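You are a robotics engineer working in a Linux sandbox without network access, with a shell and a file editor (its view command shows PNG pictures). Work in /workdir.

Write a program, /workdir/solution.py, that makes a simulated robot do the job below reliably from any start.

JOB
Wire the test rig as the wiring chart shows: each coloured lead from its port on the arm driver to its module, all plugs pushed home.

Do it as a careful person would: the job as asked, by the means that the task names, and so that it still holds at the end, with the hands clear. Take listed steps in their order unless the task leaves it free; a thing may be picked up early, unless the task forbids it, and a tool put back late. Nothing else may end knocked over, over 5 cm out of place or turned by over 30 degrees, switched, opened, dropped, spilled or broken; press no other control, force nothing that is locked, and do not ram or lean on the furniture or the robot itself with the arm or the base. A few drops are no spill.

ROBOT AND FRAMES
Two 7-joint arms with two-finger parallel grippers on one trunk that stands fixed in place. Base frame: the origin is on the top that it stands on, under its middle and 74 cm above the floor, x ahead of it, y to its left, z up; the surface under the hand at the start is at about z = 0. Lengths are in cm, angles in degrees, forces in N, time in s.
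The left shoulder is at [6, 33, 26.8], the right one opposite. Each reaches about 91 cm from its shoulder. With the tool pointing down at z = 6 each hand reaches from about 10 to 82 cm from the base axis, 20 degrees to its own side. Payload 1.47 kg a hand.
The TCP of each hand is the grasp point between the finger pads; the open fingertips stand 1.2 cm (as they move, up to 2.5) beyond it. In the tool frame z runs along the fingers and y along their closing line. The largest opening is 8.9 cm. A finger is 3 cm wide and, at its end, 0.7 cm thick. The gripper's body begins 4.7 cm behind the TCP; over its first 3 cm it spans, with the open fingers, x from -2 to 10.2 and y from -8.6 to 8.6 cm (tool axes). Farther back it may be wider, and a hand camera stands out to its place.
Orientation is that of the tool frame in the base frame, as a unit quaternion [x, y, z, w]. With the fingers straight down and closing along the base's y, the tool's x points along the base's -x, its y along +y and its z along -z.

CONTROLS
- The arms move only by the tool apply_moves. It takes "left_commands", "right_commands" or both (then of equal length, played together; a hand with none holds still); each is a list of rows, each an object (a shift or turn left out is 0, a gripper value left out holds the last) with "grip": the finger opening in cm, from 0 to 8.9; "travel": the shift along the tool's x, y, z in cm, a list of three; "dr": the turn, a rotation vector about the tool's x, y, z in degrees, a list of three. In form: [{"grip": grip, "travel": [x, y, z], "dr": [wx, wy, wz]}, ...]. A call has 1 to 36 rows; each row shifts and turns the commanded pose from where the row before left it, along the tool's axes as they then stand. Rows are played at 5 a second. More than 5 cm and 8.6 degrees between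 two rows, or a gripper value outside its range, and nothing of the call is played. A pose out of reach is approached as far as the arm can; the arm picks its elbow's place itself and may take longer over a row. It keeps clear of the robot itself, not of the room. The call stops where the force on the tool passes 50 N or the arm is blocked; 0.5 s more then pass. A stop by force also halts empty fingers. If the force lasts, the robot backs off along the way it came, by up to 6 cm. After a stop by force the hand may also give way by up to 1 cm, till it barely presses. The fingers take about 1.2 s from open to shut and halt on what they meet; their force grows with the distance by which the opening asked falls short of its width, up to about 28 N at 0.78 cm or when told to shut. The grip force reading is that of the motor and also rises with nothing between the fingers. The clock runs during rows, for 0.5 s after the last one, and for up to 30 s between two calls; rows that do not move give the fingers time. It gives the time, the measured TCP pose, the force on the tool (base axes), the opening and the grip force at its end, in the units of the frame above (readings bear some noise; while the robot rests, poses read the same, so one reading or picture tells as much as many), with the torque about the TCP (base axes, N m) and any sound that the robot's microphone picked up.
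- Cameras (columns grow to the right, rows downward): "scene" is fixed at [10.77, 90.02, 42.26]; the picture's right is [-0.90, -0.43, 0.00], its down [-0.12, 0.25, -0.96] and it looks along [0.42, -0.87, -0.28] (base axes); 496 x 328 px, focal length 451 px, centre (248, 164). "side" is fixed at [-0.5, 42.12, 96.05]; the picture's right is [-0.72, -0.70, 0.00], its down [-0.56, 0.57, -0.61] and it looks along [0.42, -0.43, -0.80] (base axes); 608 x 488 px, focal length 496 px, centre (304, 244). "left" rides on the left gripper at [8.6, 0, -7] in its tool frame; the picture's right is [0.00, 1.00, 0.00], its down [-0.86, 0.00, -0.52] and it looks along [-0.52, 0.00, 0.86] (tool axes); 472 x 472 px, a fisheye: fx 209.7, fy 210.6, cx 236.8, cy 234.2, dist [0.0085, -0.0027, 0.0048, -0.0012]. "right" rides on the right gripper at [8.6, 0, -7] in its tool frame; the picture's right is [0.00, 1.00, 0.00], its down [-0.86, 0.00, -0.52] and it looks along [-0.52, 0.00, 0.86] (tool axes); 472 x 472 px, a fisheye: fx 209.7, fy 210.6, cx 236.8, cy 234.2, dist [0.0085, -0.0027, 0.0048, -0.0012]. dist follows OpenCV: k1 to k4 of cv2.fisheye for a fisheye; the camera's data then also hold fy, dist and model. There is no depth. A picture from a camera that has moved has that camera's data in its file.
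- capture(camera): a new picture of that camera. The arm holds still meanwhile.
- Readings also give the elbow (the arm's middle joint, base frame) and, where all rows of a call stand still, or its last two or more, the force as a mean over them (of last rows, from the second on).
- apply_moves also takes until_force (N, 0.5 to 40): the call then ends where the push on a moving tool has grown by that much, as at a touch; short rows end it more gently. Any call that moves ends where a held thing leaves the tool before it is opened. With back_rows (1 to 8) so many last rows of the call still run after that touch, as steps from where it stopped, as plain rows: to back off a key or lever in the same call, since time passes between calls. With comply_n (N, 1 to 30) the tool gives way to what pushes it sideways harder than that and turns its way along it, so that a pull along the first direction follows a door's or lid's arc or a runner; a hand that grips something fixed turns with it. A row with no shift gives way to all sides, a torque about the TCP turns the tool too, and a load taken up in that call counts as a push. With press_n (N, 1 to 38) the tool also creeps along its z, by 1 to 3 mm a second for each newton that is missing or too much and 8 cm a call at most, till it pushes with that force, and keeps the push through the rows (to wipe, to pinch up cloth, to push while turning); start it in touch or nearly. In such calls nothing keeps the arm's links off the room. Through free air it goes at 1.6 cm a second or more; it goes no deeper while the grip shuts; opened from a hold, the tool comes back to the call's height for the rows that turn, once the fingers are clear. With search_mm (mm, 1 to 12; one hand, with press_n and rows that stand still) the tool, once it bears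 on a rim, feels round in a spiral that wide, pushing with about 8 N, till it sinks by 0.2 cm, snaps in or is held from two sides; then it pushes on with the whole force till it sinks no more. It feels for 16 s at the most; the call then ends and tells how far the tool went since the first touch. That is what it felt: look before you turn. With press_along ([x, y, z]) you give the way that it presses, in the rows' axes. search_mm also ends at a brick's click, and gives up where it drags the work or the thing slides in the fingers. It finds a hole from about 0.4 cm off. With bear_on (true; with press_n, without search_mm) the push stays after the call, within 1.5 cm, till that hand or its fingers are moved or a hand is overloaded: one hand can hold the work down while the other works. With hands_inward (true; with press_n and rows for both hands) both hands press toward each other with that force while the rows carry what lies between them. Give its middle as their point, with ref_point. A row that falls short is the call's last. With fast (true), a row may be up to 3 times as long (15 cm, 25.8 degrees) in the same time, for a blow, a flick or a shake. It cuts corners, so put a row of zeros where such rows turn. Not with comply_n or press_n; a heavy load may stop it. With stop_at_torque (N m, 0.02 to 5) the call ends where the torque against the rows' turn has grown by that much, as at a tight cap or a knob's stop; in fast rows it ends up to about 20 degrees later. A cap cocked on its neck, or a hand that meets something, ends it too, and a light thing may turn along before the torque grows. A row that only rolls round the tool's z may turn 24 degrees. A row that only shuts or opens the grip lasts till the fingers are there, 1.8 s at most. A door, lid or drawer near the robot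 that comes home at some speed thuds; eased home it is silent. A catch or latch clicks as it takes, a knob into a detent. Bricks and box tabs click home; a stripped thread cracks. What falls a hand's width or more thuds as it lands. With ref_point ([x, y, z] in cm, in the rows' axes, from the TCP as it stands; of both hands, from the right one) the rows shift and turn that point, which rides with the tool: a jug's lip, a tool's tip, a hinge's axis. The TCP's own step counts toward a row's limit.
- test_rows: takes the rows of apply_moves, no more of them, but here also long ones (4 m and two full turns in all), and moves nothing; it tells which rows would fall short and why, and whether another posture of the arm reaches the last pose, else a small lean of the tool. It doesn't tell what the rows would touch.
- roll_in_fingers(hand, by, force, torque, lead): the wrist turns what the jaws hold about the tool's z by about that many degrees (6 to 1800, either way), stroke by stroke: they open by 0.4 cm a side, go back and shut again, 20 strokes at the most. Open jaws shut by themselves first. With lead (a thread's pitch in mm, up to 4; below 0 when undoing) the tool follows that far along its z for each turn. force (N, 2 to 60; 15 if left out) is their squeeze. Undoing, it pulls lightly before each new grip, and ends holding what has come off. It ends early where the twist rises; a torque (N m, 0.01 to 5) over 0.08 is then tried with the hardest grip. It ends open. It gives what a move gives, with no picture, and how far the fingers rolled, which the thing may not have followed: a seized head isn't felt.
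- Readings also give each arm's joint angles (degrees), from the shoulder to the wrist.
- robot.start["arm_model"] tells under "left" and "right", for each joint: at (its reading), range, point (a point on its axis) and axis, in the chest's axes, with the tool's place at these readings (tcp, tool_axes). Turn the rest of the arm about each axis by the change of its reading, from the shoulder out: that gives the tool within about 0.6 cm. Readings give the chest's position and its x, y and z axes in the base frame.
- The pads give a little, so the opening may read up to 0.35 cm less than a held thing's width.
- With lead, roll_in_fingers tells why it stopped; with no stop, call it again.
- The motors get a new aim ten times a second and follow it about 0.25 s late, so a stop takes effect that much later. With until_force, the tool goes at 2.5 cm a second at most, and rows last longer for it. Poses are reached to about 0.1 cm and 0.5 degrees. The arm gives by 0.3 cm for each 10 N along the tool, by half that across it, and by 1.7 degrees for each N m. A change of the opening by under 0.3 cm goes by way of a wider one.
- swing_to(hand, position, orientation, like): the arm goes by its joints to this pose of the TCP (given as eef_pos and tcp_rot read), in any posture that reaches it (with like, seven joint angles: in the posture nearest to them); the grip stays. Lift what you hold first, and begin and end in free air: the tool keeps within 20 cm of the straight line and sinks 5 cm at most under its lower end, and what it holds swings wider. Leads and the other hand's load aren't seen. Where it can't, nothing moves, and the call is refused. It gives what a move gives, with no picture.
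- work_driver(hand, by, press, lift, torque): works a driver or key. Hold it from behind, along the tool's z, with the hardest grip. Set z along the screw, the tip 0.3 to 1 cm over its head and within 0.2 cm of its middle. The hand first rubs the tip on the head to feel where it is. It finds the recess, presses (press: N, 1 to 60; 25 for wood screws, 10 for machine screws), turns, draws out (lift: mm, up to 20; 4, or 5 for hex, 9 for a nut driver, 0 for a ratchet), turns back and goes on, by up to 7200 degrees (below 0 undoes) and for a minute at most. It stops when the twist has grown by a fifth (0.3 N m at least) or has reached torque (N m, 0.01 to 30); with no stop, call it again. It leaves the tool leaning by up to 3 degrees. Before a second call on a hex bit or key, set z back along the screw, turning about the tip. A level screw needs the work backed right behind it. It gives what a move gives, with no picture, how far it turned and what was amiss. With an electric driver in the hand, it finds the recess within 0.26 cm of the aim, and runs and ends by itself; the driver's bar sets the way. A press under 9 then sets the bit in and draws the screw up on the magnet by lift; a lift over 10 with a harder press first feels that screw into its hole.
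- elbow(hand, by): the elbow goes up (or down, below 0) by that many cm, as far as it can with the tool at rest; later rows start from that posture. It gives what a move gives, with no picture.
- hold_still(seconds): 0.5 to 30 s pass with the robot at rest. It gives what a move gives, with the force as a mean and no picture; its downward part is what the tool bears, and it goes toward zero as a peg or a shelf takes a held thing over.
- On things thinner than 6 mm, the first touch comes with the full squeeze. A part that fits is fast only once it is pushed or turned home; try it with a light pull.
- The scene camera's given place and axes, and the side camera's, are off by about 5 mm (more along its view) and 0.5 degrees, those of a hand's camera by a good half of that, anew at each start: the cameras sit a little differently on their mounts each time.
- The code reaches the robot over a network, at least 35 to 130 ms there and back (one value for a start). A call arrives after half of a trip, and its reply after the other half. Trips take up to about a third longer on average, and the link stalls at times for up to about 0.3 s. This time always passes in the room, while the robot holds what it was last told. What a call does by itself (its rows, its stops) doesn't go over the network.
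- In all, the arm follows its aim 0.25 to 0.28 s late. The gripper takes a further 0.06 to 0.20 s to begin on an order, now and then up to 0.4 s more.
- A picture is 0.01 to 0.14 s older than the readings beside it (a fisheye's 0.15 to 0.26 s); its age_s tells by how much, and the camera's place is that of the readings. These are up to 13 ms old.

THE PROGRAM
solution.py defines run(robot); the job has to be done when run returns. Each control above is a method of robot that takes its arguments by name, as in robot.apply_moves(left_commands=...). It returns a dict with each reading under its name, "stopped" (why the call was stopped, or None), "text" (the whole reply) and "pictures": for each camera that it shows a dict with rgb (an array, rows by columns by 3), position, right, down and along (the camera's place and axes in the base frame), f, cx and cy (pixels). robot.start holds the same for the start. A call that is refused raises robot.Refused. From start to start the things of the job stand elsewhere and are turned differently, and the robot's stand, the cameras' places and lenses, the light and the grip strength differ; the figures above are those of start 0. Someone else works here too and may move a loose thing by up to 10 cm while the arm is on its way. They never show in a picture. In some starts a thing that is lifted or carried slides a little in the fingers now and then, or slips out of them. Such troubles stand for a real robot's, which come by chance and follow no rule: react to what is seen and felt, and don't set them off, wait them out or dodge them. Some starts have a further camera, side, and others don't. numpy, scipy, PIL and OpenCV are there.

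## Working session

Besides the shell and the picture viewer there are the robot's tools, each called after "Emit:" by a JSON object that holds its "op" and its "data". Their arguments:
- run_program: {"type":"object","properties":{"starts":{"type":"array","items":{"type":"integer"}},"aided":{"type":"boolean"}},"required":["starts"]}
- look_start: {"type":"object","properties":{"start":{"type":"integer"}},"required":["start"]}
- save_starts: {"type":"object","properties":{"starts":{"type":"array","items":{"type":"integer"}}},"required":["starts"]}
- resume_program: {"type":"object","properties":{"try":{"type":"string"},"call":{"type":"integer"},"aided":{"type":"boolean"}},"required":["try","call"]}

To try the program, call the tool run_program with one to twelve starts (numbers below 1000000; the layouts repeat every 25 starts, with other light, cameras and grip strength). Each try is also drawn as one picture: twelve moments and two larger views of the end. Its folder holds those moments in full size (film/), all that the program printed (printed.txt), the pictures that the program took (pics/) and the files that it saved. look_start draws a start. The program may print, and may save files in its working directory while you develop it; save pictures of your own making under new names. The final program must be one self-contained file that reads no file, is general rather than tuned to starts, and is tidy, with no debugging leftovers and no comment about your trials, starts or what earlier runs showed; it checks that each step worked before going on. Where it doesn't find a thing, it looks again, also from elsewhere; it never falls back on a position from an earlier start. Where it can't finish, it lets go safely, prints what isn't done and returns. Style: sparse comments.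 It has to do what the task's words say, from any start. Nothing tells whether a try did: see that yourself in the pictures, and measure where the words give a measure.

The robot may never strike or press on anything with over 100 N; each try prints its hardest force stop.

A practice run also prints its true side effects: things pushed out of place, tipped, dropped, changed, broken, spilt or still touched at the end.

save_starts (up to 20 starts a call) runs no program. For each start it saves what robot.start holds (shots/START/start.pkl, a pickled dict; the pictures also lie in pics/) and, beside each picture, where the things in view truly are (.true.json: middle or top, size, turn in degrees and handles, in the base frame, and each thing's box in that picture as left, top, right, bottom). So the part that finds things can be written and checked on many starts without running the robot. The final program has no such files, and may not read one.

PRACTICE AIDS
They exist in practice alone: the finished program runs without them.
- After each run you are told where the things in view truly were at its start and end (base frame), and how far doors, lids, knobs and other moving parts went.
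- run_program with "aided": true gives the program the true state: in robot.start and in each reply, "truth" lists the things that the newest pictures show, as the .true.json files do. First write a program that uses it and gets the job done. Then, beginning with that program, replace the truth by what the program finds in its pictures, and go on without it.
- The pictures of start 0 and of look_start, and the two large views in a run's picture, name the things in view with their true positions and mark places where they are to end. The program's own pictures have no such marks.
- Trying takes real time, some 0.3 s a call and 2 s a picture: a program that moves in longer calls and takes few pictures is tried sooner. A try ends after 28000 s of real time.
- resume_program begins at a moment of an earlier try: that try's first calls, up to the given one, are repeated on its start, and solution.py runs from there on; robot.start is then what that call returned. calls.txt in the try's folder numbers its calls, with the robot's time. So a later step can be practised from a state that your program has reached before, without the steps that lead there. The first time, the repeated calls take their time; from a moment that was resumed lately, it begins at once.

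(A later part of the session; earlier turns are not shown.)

```bash
cd /workdir; cat src/h_job.py
```

```text
# Hand poses (x, y, z, yaw, pitch) to look from: first in the base frame for the left hand, then in the rig's frame.
SEARCH = [(38, 12, 27), (38, 2, 27), (44, 20, 27), (33, -10, 27), (32, 14, 30), (50, 5, 30), (42, -18, 27)]
SOCKET_VIEWS = [(-2.5, 20, 13, 10, 25), (-7, 8, 10, 40, 0), (-7, -4, 10, -30, 0), (-2.5, -20, 13, 0, 25)]
CHART_VIEWS = [(1, -10, 25, 0, 60), (1, 0, 25, 0, 60), (-3, -16, 24, -5, 65), (3, 6, 28, 10, 55)]
BENCH_VIEWS = [(-13, -20, 17, 38, 9), (5, -6, 16, -10, -22), (-14, 3, 16, -5, -5), (2, 31, 16, 35, -30)]
MORE_VIEWS = [(-11, 22, 16, 15, -10), (0, 10, 16, 20, -20), (-2, -20, 16, 0, -20)]
CARRY = 8.5  # the height of a carried plug
MOVES = 80


class Stuck(Exception):
    pass


def mirrored(hand, x, y, z, yaw=0., pitch=0.):
    return posed(x, y * hand.side, z, yaw * hand.side, pitch)


def look_from(hand, frame):
    hand.straighten()
    hand.travel(frame, grip=WIDE)
    return hand.look()


def withdraw(hand):
    hand.travel(hand.ground.inv() * mirrored(hand, 36, 46, 32, 30))


def locate_rig(hand):
    """The rig's rough pose in the base frame, once two views agree on it."""
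    found = []
    for pose in SEARCH:
        rig, score = find_rig(look_from(hand, mirrored(hand, *pose)))
        if score > 0.45:
            if any(np.linalg.norm(rig.o - other.o) < 2 and abs(rig.yaw - other.yaw) < 4 for other in found):
                return rig
            found.append(rig)
    raise Stuck('the rig was not found')


def set_up(robot):
    """Find the rig and give the hand on its side, calibrated on the sockets, with the views taken for that."""
    hand, idle = Hand(robot, 'left'), Hand(robot, 'right')
    withdraw(idle)
    rig = locate_rig(hand)
    if rig.o[1] < -2:
        withdraw(hand)
        hand = idle
    views = []
    for shift in (0, 2, -2):
        views += [look_from(hand, rig * (mirrored(hand, *pose) + [-abs(shift) / 2, shift, 0])) for pose in SOCKET_VIEWS]
        for reach in (1.4, 0.6, 0.3):
            rig, agreeing = adjust(rig, views, hand.mount, reach)
        if agreeing >= 10:
            hand.ground, hand.frame = rig, rig.inv() * hand.frame
            for view in views:
                view.given = rig.inv() * view.given
            return hand, views
    raise Stuck('the sockets were not found')


def read_wiring(hand, views):
    for pose in CHART_VIEWS:
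        hand.move(hand.at_height(20))
        chart = look_from(hand, mirrored(hand, *pose))
        if wiring := read_chart(chart, views):
            return wiring
        views = views + [look_from(hand, posed(-1, y + pose[1] / 4, 14, 0, 30)) for y in (20, -20)]
    raise Stuck('the chart could not be read')


def as_lead(plugs, wire, before):
    """A lead from what was seen of it, with its ends in the same order as before."""
    def shift(plugs):
        return sum(np.linalg.norm(a.middle - b.middle) for a, b in zip(plugs, before.plugs))
    if before and shift(plugs[::-1]) < shift(plugs):
        plugs, wire = plugs[::-1], wire[::-1]
    return Lead(plugs, wire)


class Job:
    def __init__(self, hand, wiring):
        self.hand, self.wiring = hand, wiring
        self.leads, self.plan, self.view_shift = {}, [], np.zeros(3)
        self.tries, self.misses, self.tugs = Counter(), Counter(), defaultdict(list)  # for each plug
        self.seated = {}  # the colour in each socket where a plug was felt to go home
        self.least_depth = {}  # a plug seen farther out than this is pushed again
        self.held, self.thickness = None, 0.  # the plug's pose in the hand, and the opening on it

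    def survey(self):
        """Look at the leads; where something is missing, from more places, and from others the next time."""
        hand, views = self.hand, []
        for poses in (BENCH_VIEWS, MORE_VIEWS):
            frames = [mirrored(hand, *pose) + self.view_shift for pose in poses]
            frames.sort(key=lambda f: f.o[1], reverse=bool(hand.frame.o[1] > 0))
            views += [look_from(hand, frame) for frame in frames]
            bench = Bench(views, self.seated)
            if bench.complete:
                break
        self.view_shift = np.random.uniform([-1, -4, 0], [2, 4, 5]) * (not bench.complete)
        self.leads = {c: as_lead(bench.plugs[c], wire, self.leads.get(c)) for c, wire in bench.wires.items()}
        depths = {(p.socket, c): p.pose.o[0] for c, plugs in bench.plugs.items() for p in plugs}
        still = {s: c for s, c in self.seated.items() if depths.get((s, c), -9) > self.least_depth[s]}
        self.seated = {} if hand.heard('pop') > len(self.seated) - len(still) else still
        for socket, colour in self.seated.items():
            self.least_depth[socket] = max(self.least_depth[socket], min(depths[socket, colour], 0.03) - 0.12)

    def undone(self):
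        return [c for c, sockets in self.wiring.items() if any(self.seated.get(s) != c for s in sockets)]

    def work(self):
        searches = 0
        for _ in range(MOVES):
            self.survey()
            if not self.undone():
                return
            planner = Planner(self.hand, self.leads, self.wiring, self.seated, self.tries)
            self.plan = planner.improve(self.plan, 1 if self.plan else 6)
            searches = 0 if self.plan else searches + 1
            if searches > 5:
                raise Stuck('a lead was not found')
            while self.plan:
                colour, end, goal = self.plan[0]
                at_goal = self.leads[colour].plugs[end].socket == goal
                self.tries[colour, end] += 1
                if not (self.push_home(colour, end) if at_goal else self.carry_out(colour, end, goal)):
                    break
                self.plan.pop(0)
                if not at_goal:
                    break

    def carry_out(self, colour, end, goal):
        """After a missed grasp the plug is first taken elsewhere by its front, then by its wire."""
        lead, misses = self.leads[colour], self.misses[colour, end]
        plug, other = lead.plugs[end], lead.plugs[1 - end]
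        ways = self.ways(colour, end, goal, FRONT_GRASPS if misses >= 1 else GRASPS + FRONT_GRASPS)
        if plug.socket is None and (not ways or misses >= 2):
            self.tug(colour, end)
            self.misses[colour, end] = 0
            return False
        grasp, to = ways[0] if ways else (GRASPS[0], goal)
        if not self.take(colour, end, grasp):
            return False
        if grasp in GRASPS:
            self.back_out(plug, obstacles(self.leads, colour, end))
        moved = lead.after(end, to)[0]
        target = moved.plugs[end]
        passing = [other.pose + [-2, 0, 7]] if lead.flips(end, target.pose.o[1]) and abs(other.pose.yaw) < 30 else []
        pull = min(3 + 4 * self.tries[colour, end], 20)
        if target.socket is None:
            done = self.carry(passing, target.pose + UP, pull)
        else:
            done = self.carry(passing, target.pose + [-2.5, 0, 0], pull) and self.insert(colour, to)
        self.put_down(plug.pose)
        if done:
            self.leads[colour] = moved
        return done and (to == goal or isinstance(goal, tuple))

    def ways(self, colour, end, goal, grasps):
        """Grasps that have room at the plug, each with the goal, or with a free spot near it if it can't serve there."""
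        hand, lead, balls = self.hand, self.leads[colour], obstacles(self.leads, colour, end)
        plug, target = lead.plugs[end], lead.after(end, goal)[0].plugs[end]

        def serves(grasp, goal):
            here, there = (grasp_frame(p.pose, grasp) for p in (plug, lead.after(end, goal)[0].plugs[end]))
            return feasible(hand, there) and abs(hand.wrist(there)[2] - hand.wrist(here)[2]) < 175

        def trouble(spot):
            moved, strain = lead.after(end, spot)
            return (strain + awkwardness(hand, moved.plugs[end]) + crowding(moved.plugs[end], balls) @ LAYING
                    + np.linalg.norm(target.pose.o[:2] - spot) / 12 + 0.2 * self.tries[colour, end] * np.random.rand())

        ways = ways_in(hand, plug, grasps, balls)
        grasps = sorted(ways, key=lambda g: grasps.index(g) + 6.5 * bool(ways[g]) + 0.5 * self.tries[colour, end] * np.random.rand())
        for goal in [goal] + sorted(SPOTS, key=trouble):
            if serving := [(g, goal) for g in grasps if serves(g, goal)]:
                return serving
        return []

    def come_down(self, frame, opening, way):
        """Bring the open fingers to frame, till they touch something."""
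        hand = self.hand
        if way:
            hand.grip(0)
            hand.move(way[0] + 4 * UP, within=0.1)
            hand.move(way[0], step=1, until_force=3)
            hand.move(way[1], step=0.7, until_force=6, within=0.15)
            hand.grip(opening)
        else:
            hand.move(frame * Frame(2.2 * UP), grip=opening, within=0.15)
        hand.move(frame, step=0.4, until_force=3.5, within=0.3)

    def take(self, colour, end, grasp):
        """Come down on a plug, with a last look on the way, and shut the fingers on it."""
        hand, plug = self.hand, self.leads[colour].plugs[end]
        lying = plug.middle[2] < 1.02 and abs(plug.pose.pitch) < 4
        pose = flat(*plug.pose.o[:2], plug.pose.yaw, HALF) if lying else posed(*plug.pose.o, plug.pose.yaw, plug.pose.pitch)
        self.misses[colour, end] += 0.5
        if not hand.hover(grasp_frame(pose, grasp) * Frame(5.5 * UP), 3.2):
            return False
        seen, overlap = fit_plug([hand.look()], colour, pose, (0.3, 0.3, 0, 5, 0, 0))
        if not overlap or overlap[0] < 0.7 or np.linalg.norm(seen.o - pose.o) > 1:
            return False
        self.misses[colour, end] += 0.5
        frame, opening = grasp_frame(seen, grasp), opening_for(grasp)
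        self.come_down(frame, opening, way_in(hand, frame, opening, Plug(seen).top, obstacles(self.leads, colour, end)))
        if hand.near(frame, 0.4):
            if grasp in PIN_GRASPS:
                hand.move(frame + -0.7 * seen.A[:, 0], step=0.4, within=0.15)
            hand.grip(0)
            if abs(hand.width - (2 * WIRE if grasp in PIN_GRASPS else 2 * HALF)) < 0.25:
                held = hand.frame.inv() * seen
                self.held, self.thickness = posed(held.o[0], 0, held.o[2], 180 * grasp[3], held.pitch), hand.width
                self.misses[colour, end] = 0
                return True
        self.let_go(opening)
        return False

    def back_out(self, plug, balls):
        """Draw the held plug out of its socket, or from under what lies over its front unless that pulls a wire taut."""
        hand, start, loose = self.hand, self.hand.frame, plug.socket is None
        near = plug.pose.into(balls[balls[:, 2] > 0.55, :3])
        clear = start + -3 * plug.pose.A[:, 0] + 0.3 * UP * loose
        if (not loose or (abs(near[:, :2] + [0.7, 0]) < [2.8, 2.2]).all(1).any()) and feasible(hand, clear):
            if not hand.move(clear, step=0.3, until_force=2.5 if loose else 35):
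                hand.move(start + 0.3 * UP * loose)

    def holding(self):
        if self.hand.width < 0.7 * self.thickness:
            self.held = None
        return self.held is not None

    def holding_at(self, pose):
        """The hand's frame that puts the held plug at this pose."""
        return pose * self.held.inv()

    def carry(self, passing, target, pull):
        """Lift the plug and bring it to target; it goes over its partner side by side, so that the wire rolls over."""
        hand = self.hand
        start = hand.frame * self.held
        lifted, over = (Frame([min(p.o[0], x), p.o[1], CARRY], p.A) for p, x in ((start, -1.5), (target, -4)))
        passing = [p for p in passing if feasible(hand, self.holding_at(p))]
        return hand.move(*map(self.holding_at, [lifted, *passing, over, target]), until_force=pull) and self.holding()

    def check_hold(self, colour):
        """See whether the plug still sits well in the fingers, and how far along."""
        hand = self.hand
        pose, overlap = fit_plug([hand.look()], colour, hand.frame * self.held, (0.3, 0, 0, 0, 0, 0), (9, 6, 3), held=True)
        if not self.holding() or not overlap or overlap[0] < 0.4:
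            return False
        shift = (hand.frame * self.held).into(pose.o)[0] * (overlap[0] > 0.65)
        # From the camera a plug that slid back looks like one that slid down.
        self.held = self.held * Frame([shift, 0, 0] if shift > -0.3 else [shift / 2, 0, shift / 2])
        return True

    def press(self, force, **search):
        along = FLIP @ self.hand.frame.A.T @ [1, 0, 0]
        self.hand.heard('snap')
        self.hand.play([{'grip': 0}] * 4, press_n=force, press_along=along.tolist(), **search)
        return self.hand.heard('snap')

    def insert(self, colour, socket):
        hand, home = self.hand, Frame(socket_at(socket))
        for force, search in ((18, 4), (24, 8)):
            if not self.check_hold(colour) or not feasible(hand, self.holding_at(home + [-0.35, 0, 0])):
                break
            if not hand.move(self.holding_at(home + [-1.3, 0, 0]), within=0.06) or not self.holding():
                break
            if self.press(force, search_mm=search):
                self.seated[socket], self.least_depth[socket] = colour, -0.15
            elif not self.holding():
                break
            elif not self.check_hold(colour) or (hand.frame * self.held).o[0] < -0.35:
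                hand.move(hand.frame + [-2, 0, 0], step=1)
                continue
            self.let_go(back=0.9)
            return True
        return False

    def push_home(self, colour, end):
        """Press a plug that sits in its socket, but isn't known to be home."""
        if not self.take(colour, end, GRASPS[1]):
            return False
        done = self.press(20) or self.holding() and (self.hand.frame * self.held).o[0] > -0.2
        if done:
            socket = self.leads[colour].plugs[end].socket
            self.seated[socket], self.least_depth[socket] = colour, -0.4
        self.let_go(back=0.9)
        return done

    def put_down(self, *elsewhere):
        """Lay a plug that is still held on the table, clear of the rig, and leave."""
        hand = self.hand
        if not self.holding():
            return
        for pose in (hand.frame * self.held, *elsewhere):
            spot, now = flat(min(pose.o[0], -5), pose.o[1], pose.yaw, HALF + 0.05), hand.frame * self.held
            if now.o[2] > 2.5:
                hand.move(self.holding_at(spot + (now.o[2] - spot.o[2]) * UP), until_force=5)
            if not self.holding() or hand.move(self.holding_at(spot), step=0.6, until_force=3) or hand.stopped:
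                break
        self.let_go()

    def let_go(self, opening=JAWS, back=0.):
        """Open and rise; a wire that pulls at the fingers is given slack, so that it drops off.

        After a press the arm still aims ahead of where it is, so it then goes back first.
        """
        hand, self.held = self.hand, None
        hand.grip(opening)
        hand.move(hand.frame + [-back, 0, 0.2], hand.frame + [-back, 0, 6], within=1.5)
        for _ in range(3):
            slack = hand.frame + 3 * unit(hand.force * [1, 1, 0])
            if np.linalg.norm(hand.force) > 4.5 and feasible(hand, slack):
                hand.move(slack)

    def pinches(self, wire, balls):
        """Places to pinch the wire near its start, with their cost, their distance along it and the way in."""
        along = distances(wire)
        for k, flip in itertools.product(np.flatnonzero((along > 2.2)[:-2] & (along < 24)[:-2]), (0, 180)):
            ahead = wire[k - 2] - wire[k + 2]
            frame = posed(*wire[k, :2], TIPS + max(wire[k, 2] - 0.7, 0) - 0.15, np.degrees(np.arctan2(ahead[1], ahead[0])) + flip)
            if feasible(self.hand, frame):
                way = way_in(self.hand, frame, PINCH, wire[max(k - 3, 0):k + 4, 2].max() + 0.4, balls[balls[:, 2] > 0.4])
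                lying = max(0.3 - finger_gap(frame, PINCH, balls[balls[:, 2] <= 0.4]), 0)
                cost = 0.2 * along[k] + 4 * lying + (6 if way is None else 0.6 * bool(way)) + 0.4 * np.random.rand()
                yield cost + abs(self.hand.wrist(frame)[1] - 50) / 200, along[k], frame, way

    def tug(self, colour, end):
        """Pull a plug that the fingers can't get at to a free place, by its wire; each time harder and by another part."""
        hand, lead, earlier = self.hand, self.leads[colour], self.tugs[colour, end]
        plug, other, around = lead.plugs[end], lead.plugs[1 - end], obstacles(self.leads, colour, end, 20)
        _, along, frame, way = min(self.pinches(lead.wire[::1 - 2 * end], around), default=[0, 0, None, None],
                                   key=lambda p: p[0] + sum(abs(p[1] - e) < 2 for e in earlier))
        if frame is None:
            return
        earlier.append(along)
        slack, reach = np.clip((along - 3) / 6, 0, 1), np.linalg.norm((plug.pose.o - frame.o)[:2])

        def trouble(there):
            return (awkwardness(hand, there) + crowding(there, around) @ TAKING + abs(there.pose.yaw) / 60
                    + max(there.pose.o[0] + 3.5, 0) + 0.15 * max(-10 - there.pose.o[0], 0) + max(abs(there.middle[1]) - RIG_HALF, 0)
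                    + max(np.linalg.norm(there.middle - other.middle) - 29, 0))

        def cost(to):
            line = (plug.pose.o - to.o) * [1, 1, 0]
            towed = flat(*(to.o + reach * unit(line))[:2], np.degrees(np.arctan2(line[1], line[0])), HALF)
            towed = towed if np.linalg.norm(line) > reach else plug.pose
            return ((1 - slack) * trouble(Plug(to * frame.inv() * plug.pose)) + slack * trouble(Plug(towed))
                    + 9 * (not feasible(hand, to)) + 0.1 * abs(np.linalg.norm(to.o - frame.o) - 4)
                    + 2 * max(-finger_gap(to + (frame.o - to.o) / 2 + UP, 0.4, around), 0))
        turns = (0, np.clip(-plug.pose.yaw, -60, 60))
        to = min((posed(*frame.o + [dx, dy, 0], frame.yaw + by) for dx in range(-12, 7, 2) for dy in range(-10, 11, 2)
                  for by in turns), key=cost)
        if hand.hover(frame + 6 * UP, PINCH):
            self.come_down(frame, PINCH, way)
            hand.move(hand.frame + 0.08 * UP)
            hand.grip(0)
            if hand.width > 0.2:
                hand.move(hand.frame + UP)
                hand.move(to + 1.2 * UP, step=1, until_force=min(2 + 3 * len(earlier), 14))
                hand.move(hand.frame + -0.7 * UP, until_force=3)
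        self.let_go(PINCH)


def run(robot):
    job = None
    try:
        hand, views = set_up(robot)
        job = Job(hand, read_wiring(hand, views))
        job.work()
    except (Stuck, robot.Refused) as error:
        print('Stopped:', error)
    if job is None:
        print('Not done: no lead is plugged in.')
        return
    print(f'Not done: {", ".join(job.undone())}.' if job.undone() else 'All leads are plugged in as the chart shows.')
    with suppress(robot.Refused):
        job.put_down()
        job.hand.travel(mirrored(job.hand, -12, 8, 26), grip=WIDE)
```

```bash
cd /workdir; cat src/e_hand.py; cat dev/hook.py; cat src/f_grasp.py
```

```text
FLIP = np.diag([-1., 1., -1.])
TIPS = 2.47  # how far the nearly shut fingertips stand beyond the TCP
WIDE, OVER = 8.9, 12.  # the largest opening, and the height of the empty hand's way
ELBOW_UP, ELBOW_OUT = [30, -17, 0, 128, 0, 70, -148], [-20, 30, 70, 145, -35, 45, -160]


class Hand:
    """One arm. Its frame is the TCP's, but with z up the fingers and the camera behind; poses are given in ground."""

    def __init__(self, robot, name):
        self.robot, self.name = robot, name
        self.side = 1 if name == 'left' else -1
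        self.shoulder = np.array([6, 33 * self.side, 26.8])
        self.ground, self.mount = Frame(), np.zeros(6)
        self.sounds = []
        self.read(robot.start)

    def read(self, reply):
        axes = Rot.from_quat(reply[self.name + '_tcp_rot']).as_matrix() @ FLIP
        self.frame = self.ground.inv() * Frame(reply[self.name + '_eef_pos'], axes)
        self.width, self.joints = reply[self.name + '_width'], reply[self.name + '_joint angles']
        self.sounds += [line for line in reply['text'].splitlines() if line.startswith('heard')]
        self.force = np.array(reply[self.name + '_contact_force']) @ self.ground.A
        self.stopped = reply['stopped']

    def heard(self, sound):
        """How many such sounds there were since the last time of asking."""
        count = len(self.sounds)
        self.sounds = [line for line in self.sounds if sound not in line]
        return count - len(self.sounds)

    def wrist(self, frame):
        """The wrist's distance from the shoulder, and the yaw counted on from where the last joint's range begins."""
        wrist = (self.ground * frame).out([0, 0, 25]) - self.shoulder
        heading = np.degrees(np.arctan2(wrist[1], wrist[0])) - self.ground.yaw
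        twist = wrap((frame.yaw - heading) * self.side - 135) + 135
        return np.linalg.norm(wrist), twist, heading + twist * self.side

    def reaches(self, frame):
        distance, twist, _ = self.wrist(frame)
        return (20.7 if twist > 4 else 25.5) < distance < 69.5 and -36 < twist < 300

    def rows(self, frames, step):
        rows, frame = [], self.frame
        for goal in frames:
            last = np.array([*frame.o, frame.yaw, frame.pitch])
            change = np.array([*(goal.o - frame.o), wrap(goal.yaw - frame.yaw), goal.pitch - frame.pitch])
            n = int(np.ceil(max(np.linalg.norm(change[:3]) / step, np.hypot(*change[3:]) / 7, 1e-6)))
            for k in range(1, n + 1):
                to = posed(*(last + change * k / n))
                d = frame.inv() * to
                rows.append({'travel': (FLIP @ d.o).tolist(),
                             'dr': (FLIP @ Rot.from_matrix(d.A).as_rotvec(degrees=True)).tolist()})
                frame = to
        return rows

    def play(self, rows, **options):
        """An elbow that is swung aside near the shoulder is raised on the way, or the first joint would run to its end."""
        while rows:
            cramped = self.joints[1] < -10 and self.joints[2] < -45 and 'press_n' not in options
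            now, rows = (rows[:4], rows[4:]) if cramped else (rows[:24], rows[24:])
            self.read(self.robot.apply_moves(**{self.name + '_commands': now}, **options))
            if self.stopped:
                break
            if cramped and rows:
                self.raise_elbow()

    def raise_elbow(self):
        self.read(self.robot.elbow(hand=self.name, by=20))

    def near(self, frame, within):
        turned = Rot.from_matrix(frame.A.T @ self.frame.A).magnitude()
        return np.linalg.norm(frame.o - self.frame.o) < within and np.degrees(turned) < 0.7 + 4 * within

    def move(self, *frames, step=4.5, grip=None, within=0.6, **options):
        """Go through the frames; tells whether the hand got to the last one."""
        rows = self.rows(frames, step)
        if grip is not None:
            rows[0]['grip'] = grip
        self.play(rows, **options)
        for _ in range(2):
            if not self.stopped and not self.near(frames[-1], within):
                if abs(self.joints[2]) > 45 and not self.near(frames[-1], 0.6):
                    self.raise_elbow()
                self.play(self.rows(frames[-1:], step), **options)
        return not self.stopped and self.near(frames[-1], max(within, 0.3))

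    def at_height(self, z):
        return self.frame + max(z - self.frame.o[2], 0) * UP

    def travel(self, goal, height=0., **options):
        """Take the empty hand to goal by way of the given height, turning the way that the wrist allows."""
        height = max(height, goal.o[2], self.frame.o[2])
        wound = self.side * (self.joints[6] + 160)
        yaw = (wound + wrap(self.frame.yaw - wound) + self.wrist(goal)[2]) / 2
        midway = posed(*(self.frame.o + goal.o)[:2] / 2, height, yaw, (self.frame.pitch + goal.pitch) / 2)
        return self.move(self.at_height(height), midway, goal + (height - goal.o[2]) * UP, goal, **options)

    def swing(self, goal, posture):
        """Go high above goal by the joints, into about that posture."""
        self.move(self.at_height(24))
        goal = self.ground * goal + (25 - goal.o[2]) * UP
        try:
            self.read(self.robot.swing_to(hand=self.name, position=goal.o.tolist(), like=posture,
                                          orientation=Rot.from_matrix(goal.A @ FLIP).as_quat().tolist()))
        except self.robot.Refused:
            self.raise_elbow()

    def straighten(self):
        """Regain the elbow-up posture, which the arm leaves where its last joint is at an end."""
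        if abs(self.joints[2]) > 35:
            self.swing(self.ground.inv() * flat(38, 12 * self.side, 0), ELBOW_UP)

    def hover(self, goal, opening):
        """Travel to a place over the work; the elbow goes out where the last joint can't turn far enough."""
        if self.wrist(goal)[1] < 4:
            self.swing(goal, ELBOW_OUT)
        else:
            self.straighten()
        return self.travel(goal, OVER, grip=opening)

    def grip(self, opening):
        self.play([{'grip': opening}])

    def look(self):
        self.read(self.robot.hold_still(seconds=0.5))
        return View(self.robot.capture(camera=self.name)['pictures'][self.name], self.mount, self.width, self.ground)


import pickle,time,sys,traceback
np.set_printoptions(precision=2,suppress=True,linewidth=200)
LOG=[];T0=time.time();CLOCK=[0];SURV=[];LIMIT=2000
OUT=open('log.txt','w') if 'NOLOG' not in globals() else None
def say(*a): print('%4.0f/%5.1f'%(time.time()-T0,CLOCK[0]),*a,file=OUT,flush=True)
def fp(f): return '(%.2f %.2f %.2f y%.0f p%.1f)'%(*f.o,f.yaw,f.pitch)
def _look(self):
    self.read(self.robot.hold_still(seconds=0.5))
    r=self.robot.capture(camera=self.name)
    tags=[f.name for f in traceback.extract_stack()[-5:-1]]
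    LOG.append(dict(pic=r['pictures'][self.name],width=self.width,frame=(self.frame.o,self.frame.A),ground=(self.ground.o,self.ground.A),tags=tags,truth=r.get('truth'),mount=self.mount.copy(),clock=CLOCK[0]))
    if CLOCK[0]>LIMIT: raise Stuck('debug time limit')
    v=View(r['pictures'][self.name],self.mount,self.width,self.ground);v.n=len(LOG)-1
    return v
Hand.look=_look
_read=Hand.read
def read(self,reply):
    _read(self,reply);CLOCK[0]=reply['clock']
    ex=[l for l in reply['text'].splitlines() if not l.startswith(('left_','right_','clock','chest','left joints','right joints','stops so far','picture','arm_model')) and l.strip()]
    ex=[e.replace('the commanded pose','cp').replace('the force on the tool changed by as much as was asked','FORCE')[:130] for e in ex if not(e.endswith('as far as the arm can: row 1') and False)]
    if np.linalg.norm(self.force)>5 and not any('since the first' in e for e in ex): ex.append('LOAD '+'/'.join(f.name for f in traceback.extract_stack()[-7:-1] if f.name not in('w','play','move')))
    if ex and CLOCK[0]>0: say('      #',self.name,ex,fp(self.frame),np.round(self.joints),reply[self.name+'_contact_force'],self.width)
Hand.read=read
def trace(owner,name,fmt=lambda r,*a,**k:repr(r)):
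    g=globals() if owner is None else None
    f=g[name] if g else getattr(owner,name)
    def w(*a,**k):
        r=f(*a,**k)
        t=fmt(r,*a,**k)
        if t: say(name,t)
        return r
    if g: g[name]=w
    else: setattr(owner,name,w)
def fmtplan(plan): return ' '.join('%s%d>%s'%(c[0],e,str(g).replace(' ','')) for c,e,g in plan)
trace(None,'find_rig',lambda r,*a:fp(r[0])+' %.2f'%r[1])
trace(None,'adjust',lambda r,*a:fp(r[0])+' %d %s'%(r[1],a[2]) if a[3]<0.5 else '')
trace(None,'read_chart')
def _fit(r,views,colour,guess,spread,*a,**k):
    if sys._getframe(2).f_code.co_name in('take','check_hold'): return '  #%d %s d=%s'%(views[0].n,fp(r[0]),fp(guess.inv()*r[0]))+str(np.array(r[1]))
trace(None,'fit_plug',_fit)
def _bench(r,b,views,seated):
    SURV.append(([v.n for v in views],dict(seated)))
    return 'S%d %s'%(len(SURV)-1,b.complete)+''.join('\n        %-6s'%c+' | '.join('%s %s q%.2f'%(p.socket,fp(p.pose),p.quality) for p in b.plugs[c])+' L=%.1f'%span(b.wires[c]) for c in b.wires)
trace(Bench,'__init__',_bench)
trace(Planner,'improve',lambda r,s,*a:'%.1f (%.1f) %s'%(s.cost(r),s.cost(r[:1]),fmtplan(r)))
trace(Job,'ways',lambda r,*a:str(r[:2]))
for n in('take','carry','check_hold','press','insert','push_home','tug'):
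    trace(Job,n,lambda r,s,*a,**k:'%s hand %s %s w=%.2f %s'%(r,fp(s.hand.frame),np.round(s.hand.joints).astype(int),s.hand.width,'plug '+fp(s.hand.frame*s.held) if s.held else ''))
trace(Job,'carry_out',lambda r,s,*a:'===== %s %s'%(a,r))
trace(Hand,'move',lambda r,s,*a,**k:'' if r or s.stopped else 'SHORT want %s got %s %s'%(fp(a[-1]),fp(s.frame),np.round(s.joints)))
_st=Hand.straighten
def straighten(self):
    j=self.joints;_st(self)
    if j is not self.joints: say('straighten',np.round(j),np.round(self.joints))
Hand.straighten=straighten
_run=run
def run(robot):
    try: _run(robot)
    except Exception: traceback.print_exc(file=sys.stdout)
    finally: pickle.dump(dict(log=LOG,surveys=SURV),open('log.pkl','wb'))
trace(Hand,'grip',lambda r,s,o:'   -> %.2f at %s'%(s.width,fp(s.frame)) if o==0 and s.width>0.1 and abs(s.width-1.6)>0.06 else '')


JAWS, PINCH = 2.4, 1.5  # openings to go round a plug, and round a wire or a pin
TRUNK = 8.  # the room kept round the middle of the robot


def finger_thickness(h):
    return np.interp(h, [-TIPS, 1.2, 1.7, 3, 3.8, 4.3, 4.5], [0.75, 0.9, 1.3, 2.6, 4, 4.9, 5.7])


def gripper_outline():
    h = np.arange(-TIPS, 9, 0.4)
    x, y = np.interp(h, [1.2, 1.7, 3, 4.2, 4.3], [1.5, 1.3, 0.9, 0.7, 2]), finger_thickness(h) + 1.4
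    camera = list(itertools.product((-7, -11.5), (-3, 3), (4.7,)))
    return np.concatenate([np.c_[i * x, j * y, h] for i in (1, -1) for j in (1, -1)] + [camera])


OUTLINE = gripper_outline()


def rig_gap(points):
    """Least distance of the points from the rig: its base plate, its boxes and what stands on the modules."""
    x, y, z = points[:, 0], abs(points[:, 1]), points[:, 2]
    solids = [np.maximum(-0.3 - x, z - 1.2), np.maximum(-x, z - BOX_TOP), np.max([1 - x, z - 12.5, 11.5 - y], 0)]
    return np.maximum(np.min(solids, 0), y - RIG_HALF - 1).min()


def finger_gap(frame, opening, balls):
    """Least distance of the balls from the room that the fingers sweep as they come down and shut."""
    x, y, h = frame.into(balls[:, :3]).T
    return (np.max([abs(x) - 1.5, abs(y) - opening / 2 - finger_thickness(h), -TIPS - h], 0) - balls[:, 3]).min(initial=9)


def feasible(hand, frame):
    outline = frame.out(OUTLINE)
    return hand.reaches(frame) and rig_gap(outline) > 0.2 and np.hypot(*hand.ground.out(outline)[:, :2].T).min() > TRUNK


def way_in(hand, frame, opening, top, balls):
    """The frames for the fingers to pass on their way down to frame; None if there is no room.

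    Where wires cover the place, the fingers come down beside it, shut, and brush them off just above top.
    """
    plugs = balls[balls[:, 3] > WIRE]
    if not feasible(hand, frame) or finger_gap(frame, opening, plugs) < 0:
        return None
    if finger_gap(frame, opening, balls) > 0.05:
        return []
    above, ahead = frame + (top + 0.12 - frame.out(OUTLINE)[:, 2].min()) * UP, turn(frame.yaw)
    starts = [(np.hypot(x, y) + 0.3 * x, above + ahead @ [x, y, 0]) for x in range(-4, 5) for y in np.arange(-4, 4.5, 0.5)]
    starts = [(cost - 6 * min(gap, 0.7), start) for cost, start in starts if (gap := finger_gap(start, 0, balls)) > 0.25]
    for _, start in sorted(starts, key=lambda option: option[0]):
        if feasible(hand, start) and finger_gap(start + (above.o - start.o) / 2, 0, plugs) > 0.2:
            return [start, above]
    return None


# How far behind the plug's front the fingers take it, their lean to its tail, their tips' height over its axis,
# and whether the hand faces backwards.
GRASPS = [(1.95, 0, -0.3, 0), (2.4, 0, -0.3, 0), (2.4, 15, -0.22, 0), (2.9, 0, -0.3, 0), (2.9, 15, -0.22, 0),
          (1.95, 0, 0.05, 0), (2.4, 15, 0.15, 0), (1.95, 25, 0.03, 1), (1.7, -15, -0.22, 0), (1.95, 0, -0.3, 1)]
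# These only serve to take a plug elsewhere; for its pin, the fingers come down ahead of it.
PIN_GRASPS = [(-2.3, 0, -0.5, 0), (-2.3, 0, -0.5, 1), (-2.3, -15, -0.3, 0)]
FRONT_GRASPS = [(0.5, 0, -0.3, 0), (-0.6, 0, -0.3, 0), (-0.6, 0, -0.3, 1)] + PIN_GRASPS


def grasp_frame(plug, grasp):
    back, lean, rise, backwards = grasp
    return posed(*plug.out([-back, 0, 0]) + rise * UP, plug.yaw, lean) * posed(0, 0, TIPS, 180 * backwards)


def opening_for(grasp):
    return PINCH if grasp in PIN_GRASPS else JAWS


def ways_in(hand, plug, grasps, balls):
    """Those grasps that have room at the plug, each with its way in."""
    ways = {g: way_in(hand, grasp_frame(plug.pose, g), opening_for(g), plug.top, balls) for g in grasps if plug.quality}
    return {g: way for g, way in ways.items() if way is not None}


def awkwardness(hand, plug):
    """The cost, in moves, of the trouble that the rig and the arm's reach give in taking this plug."""
    for n, cost in ((0, 0), (4, 0.3), (7, 1), (8, 1)):
        if plug.quality and feasible(hand, grasp_frame(plug.pose, GRASPS[n])):
            return cost + max(abs(plug.pose.yaw) - 40, 0) / 60
    return TUG
```

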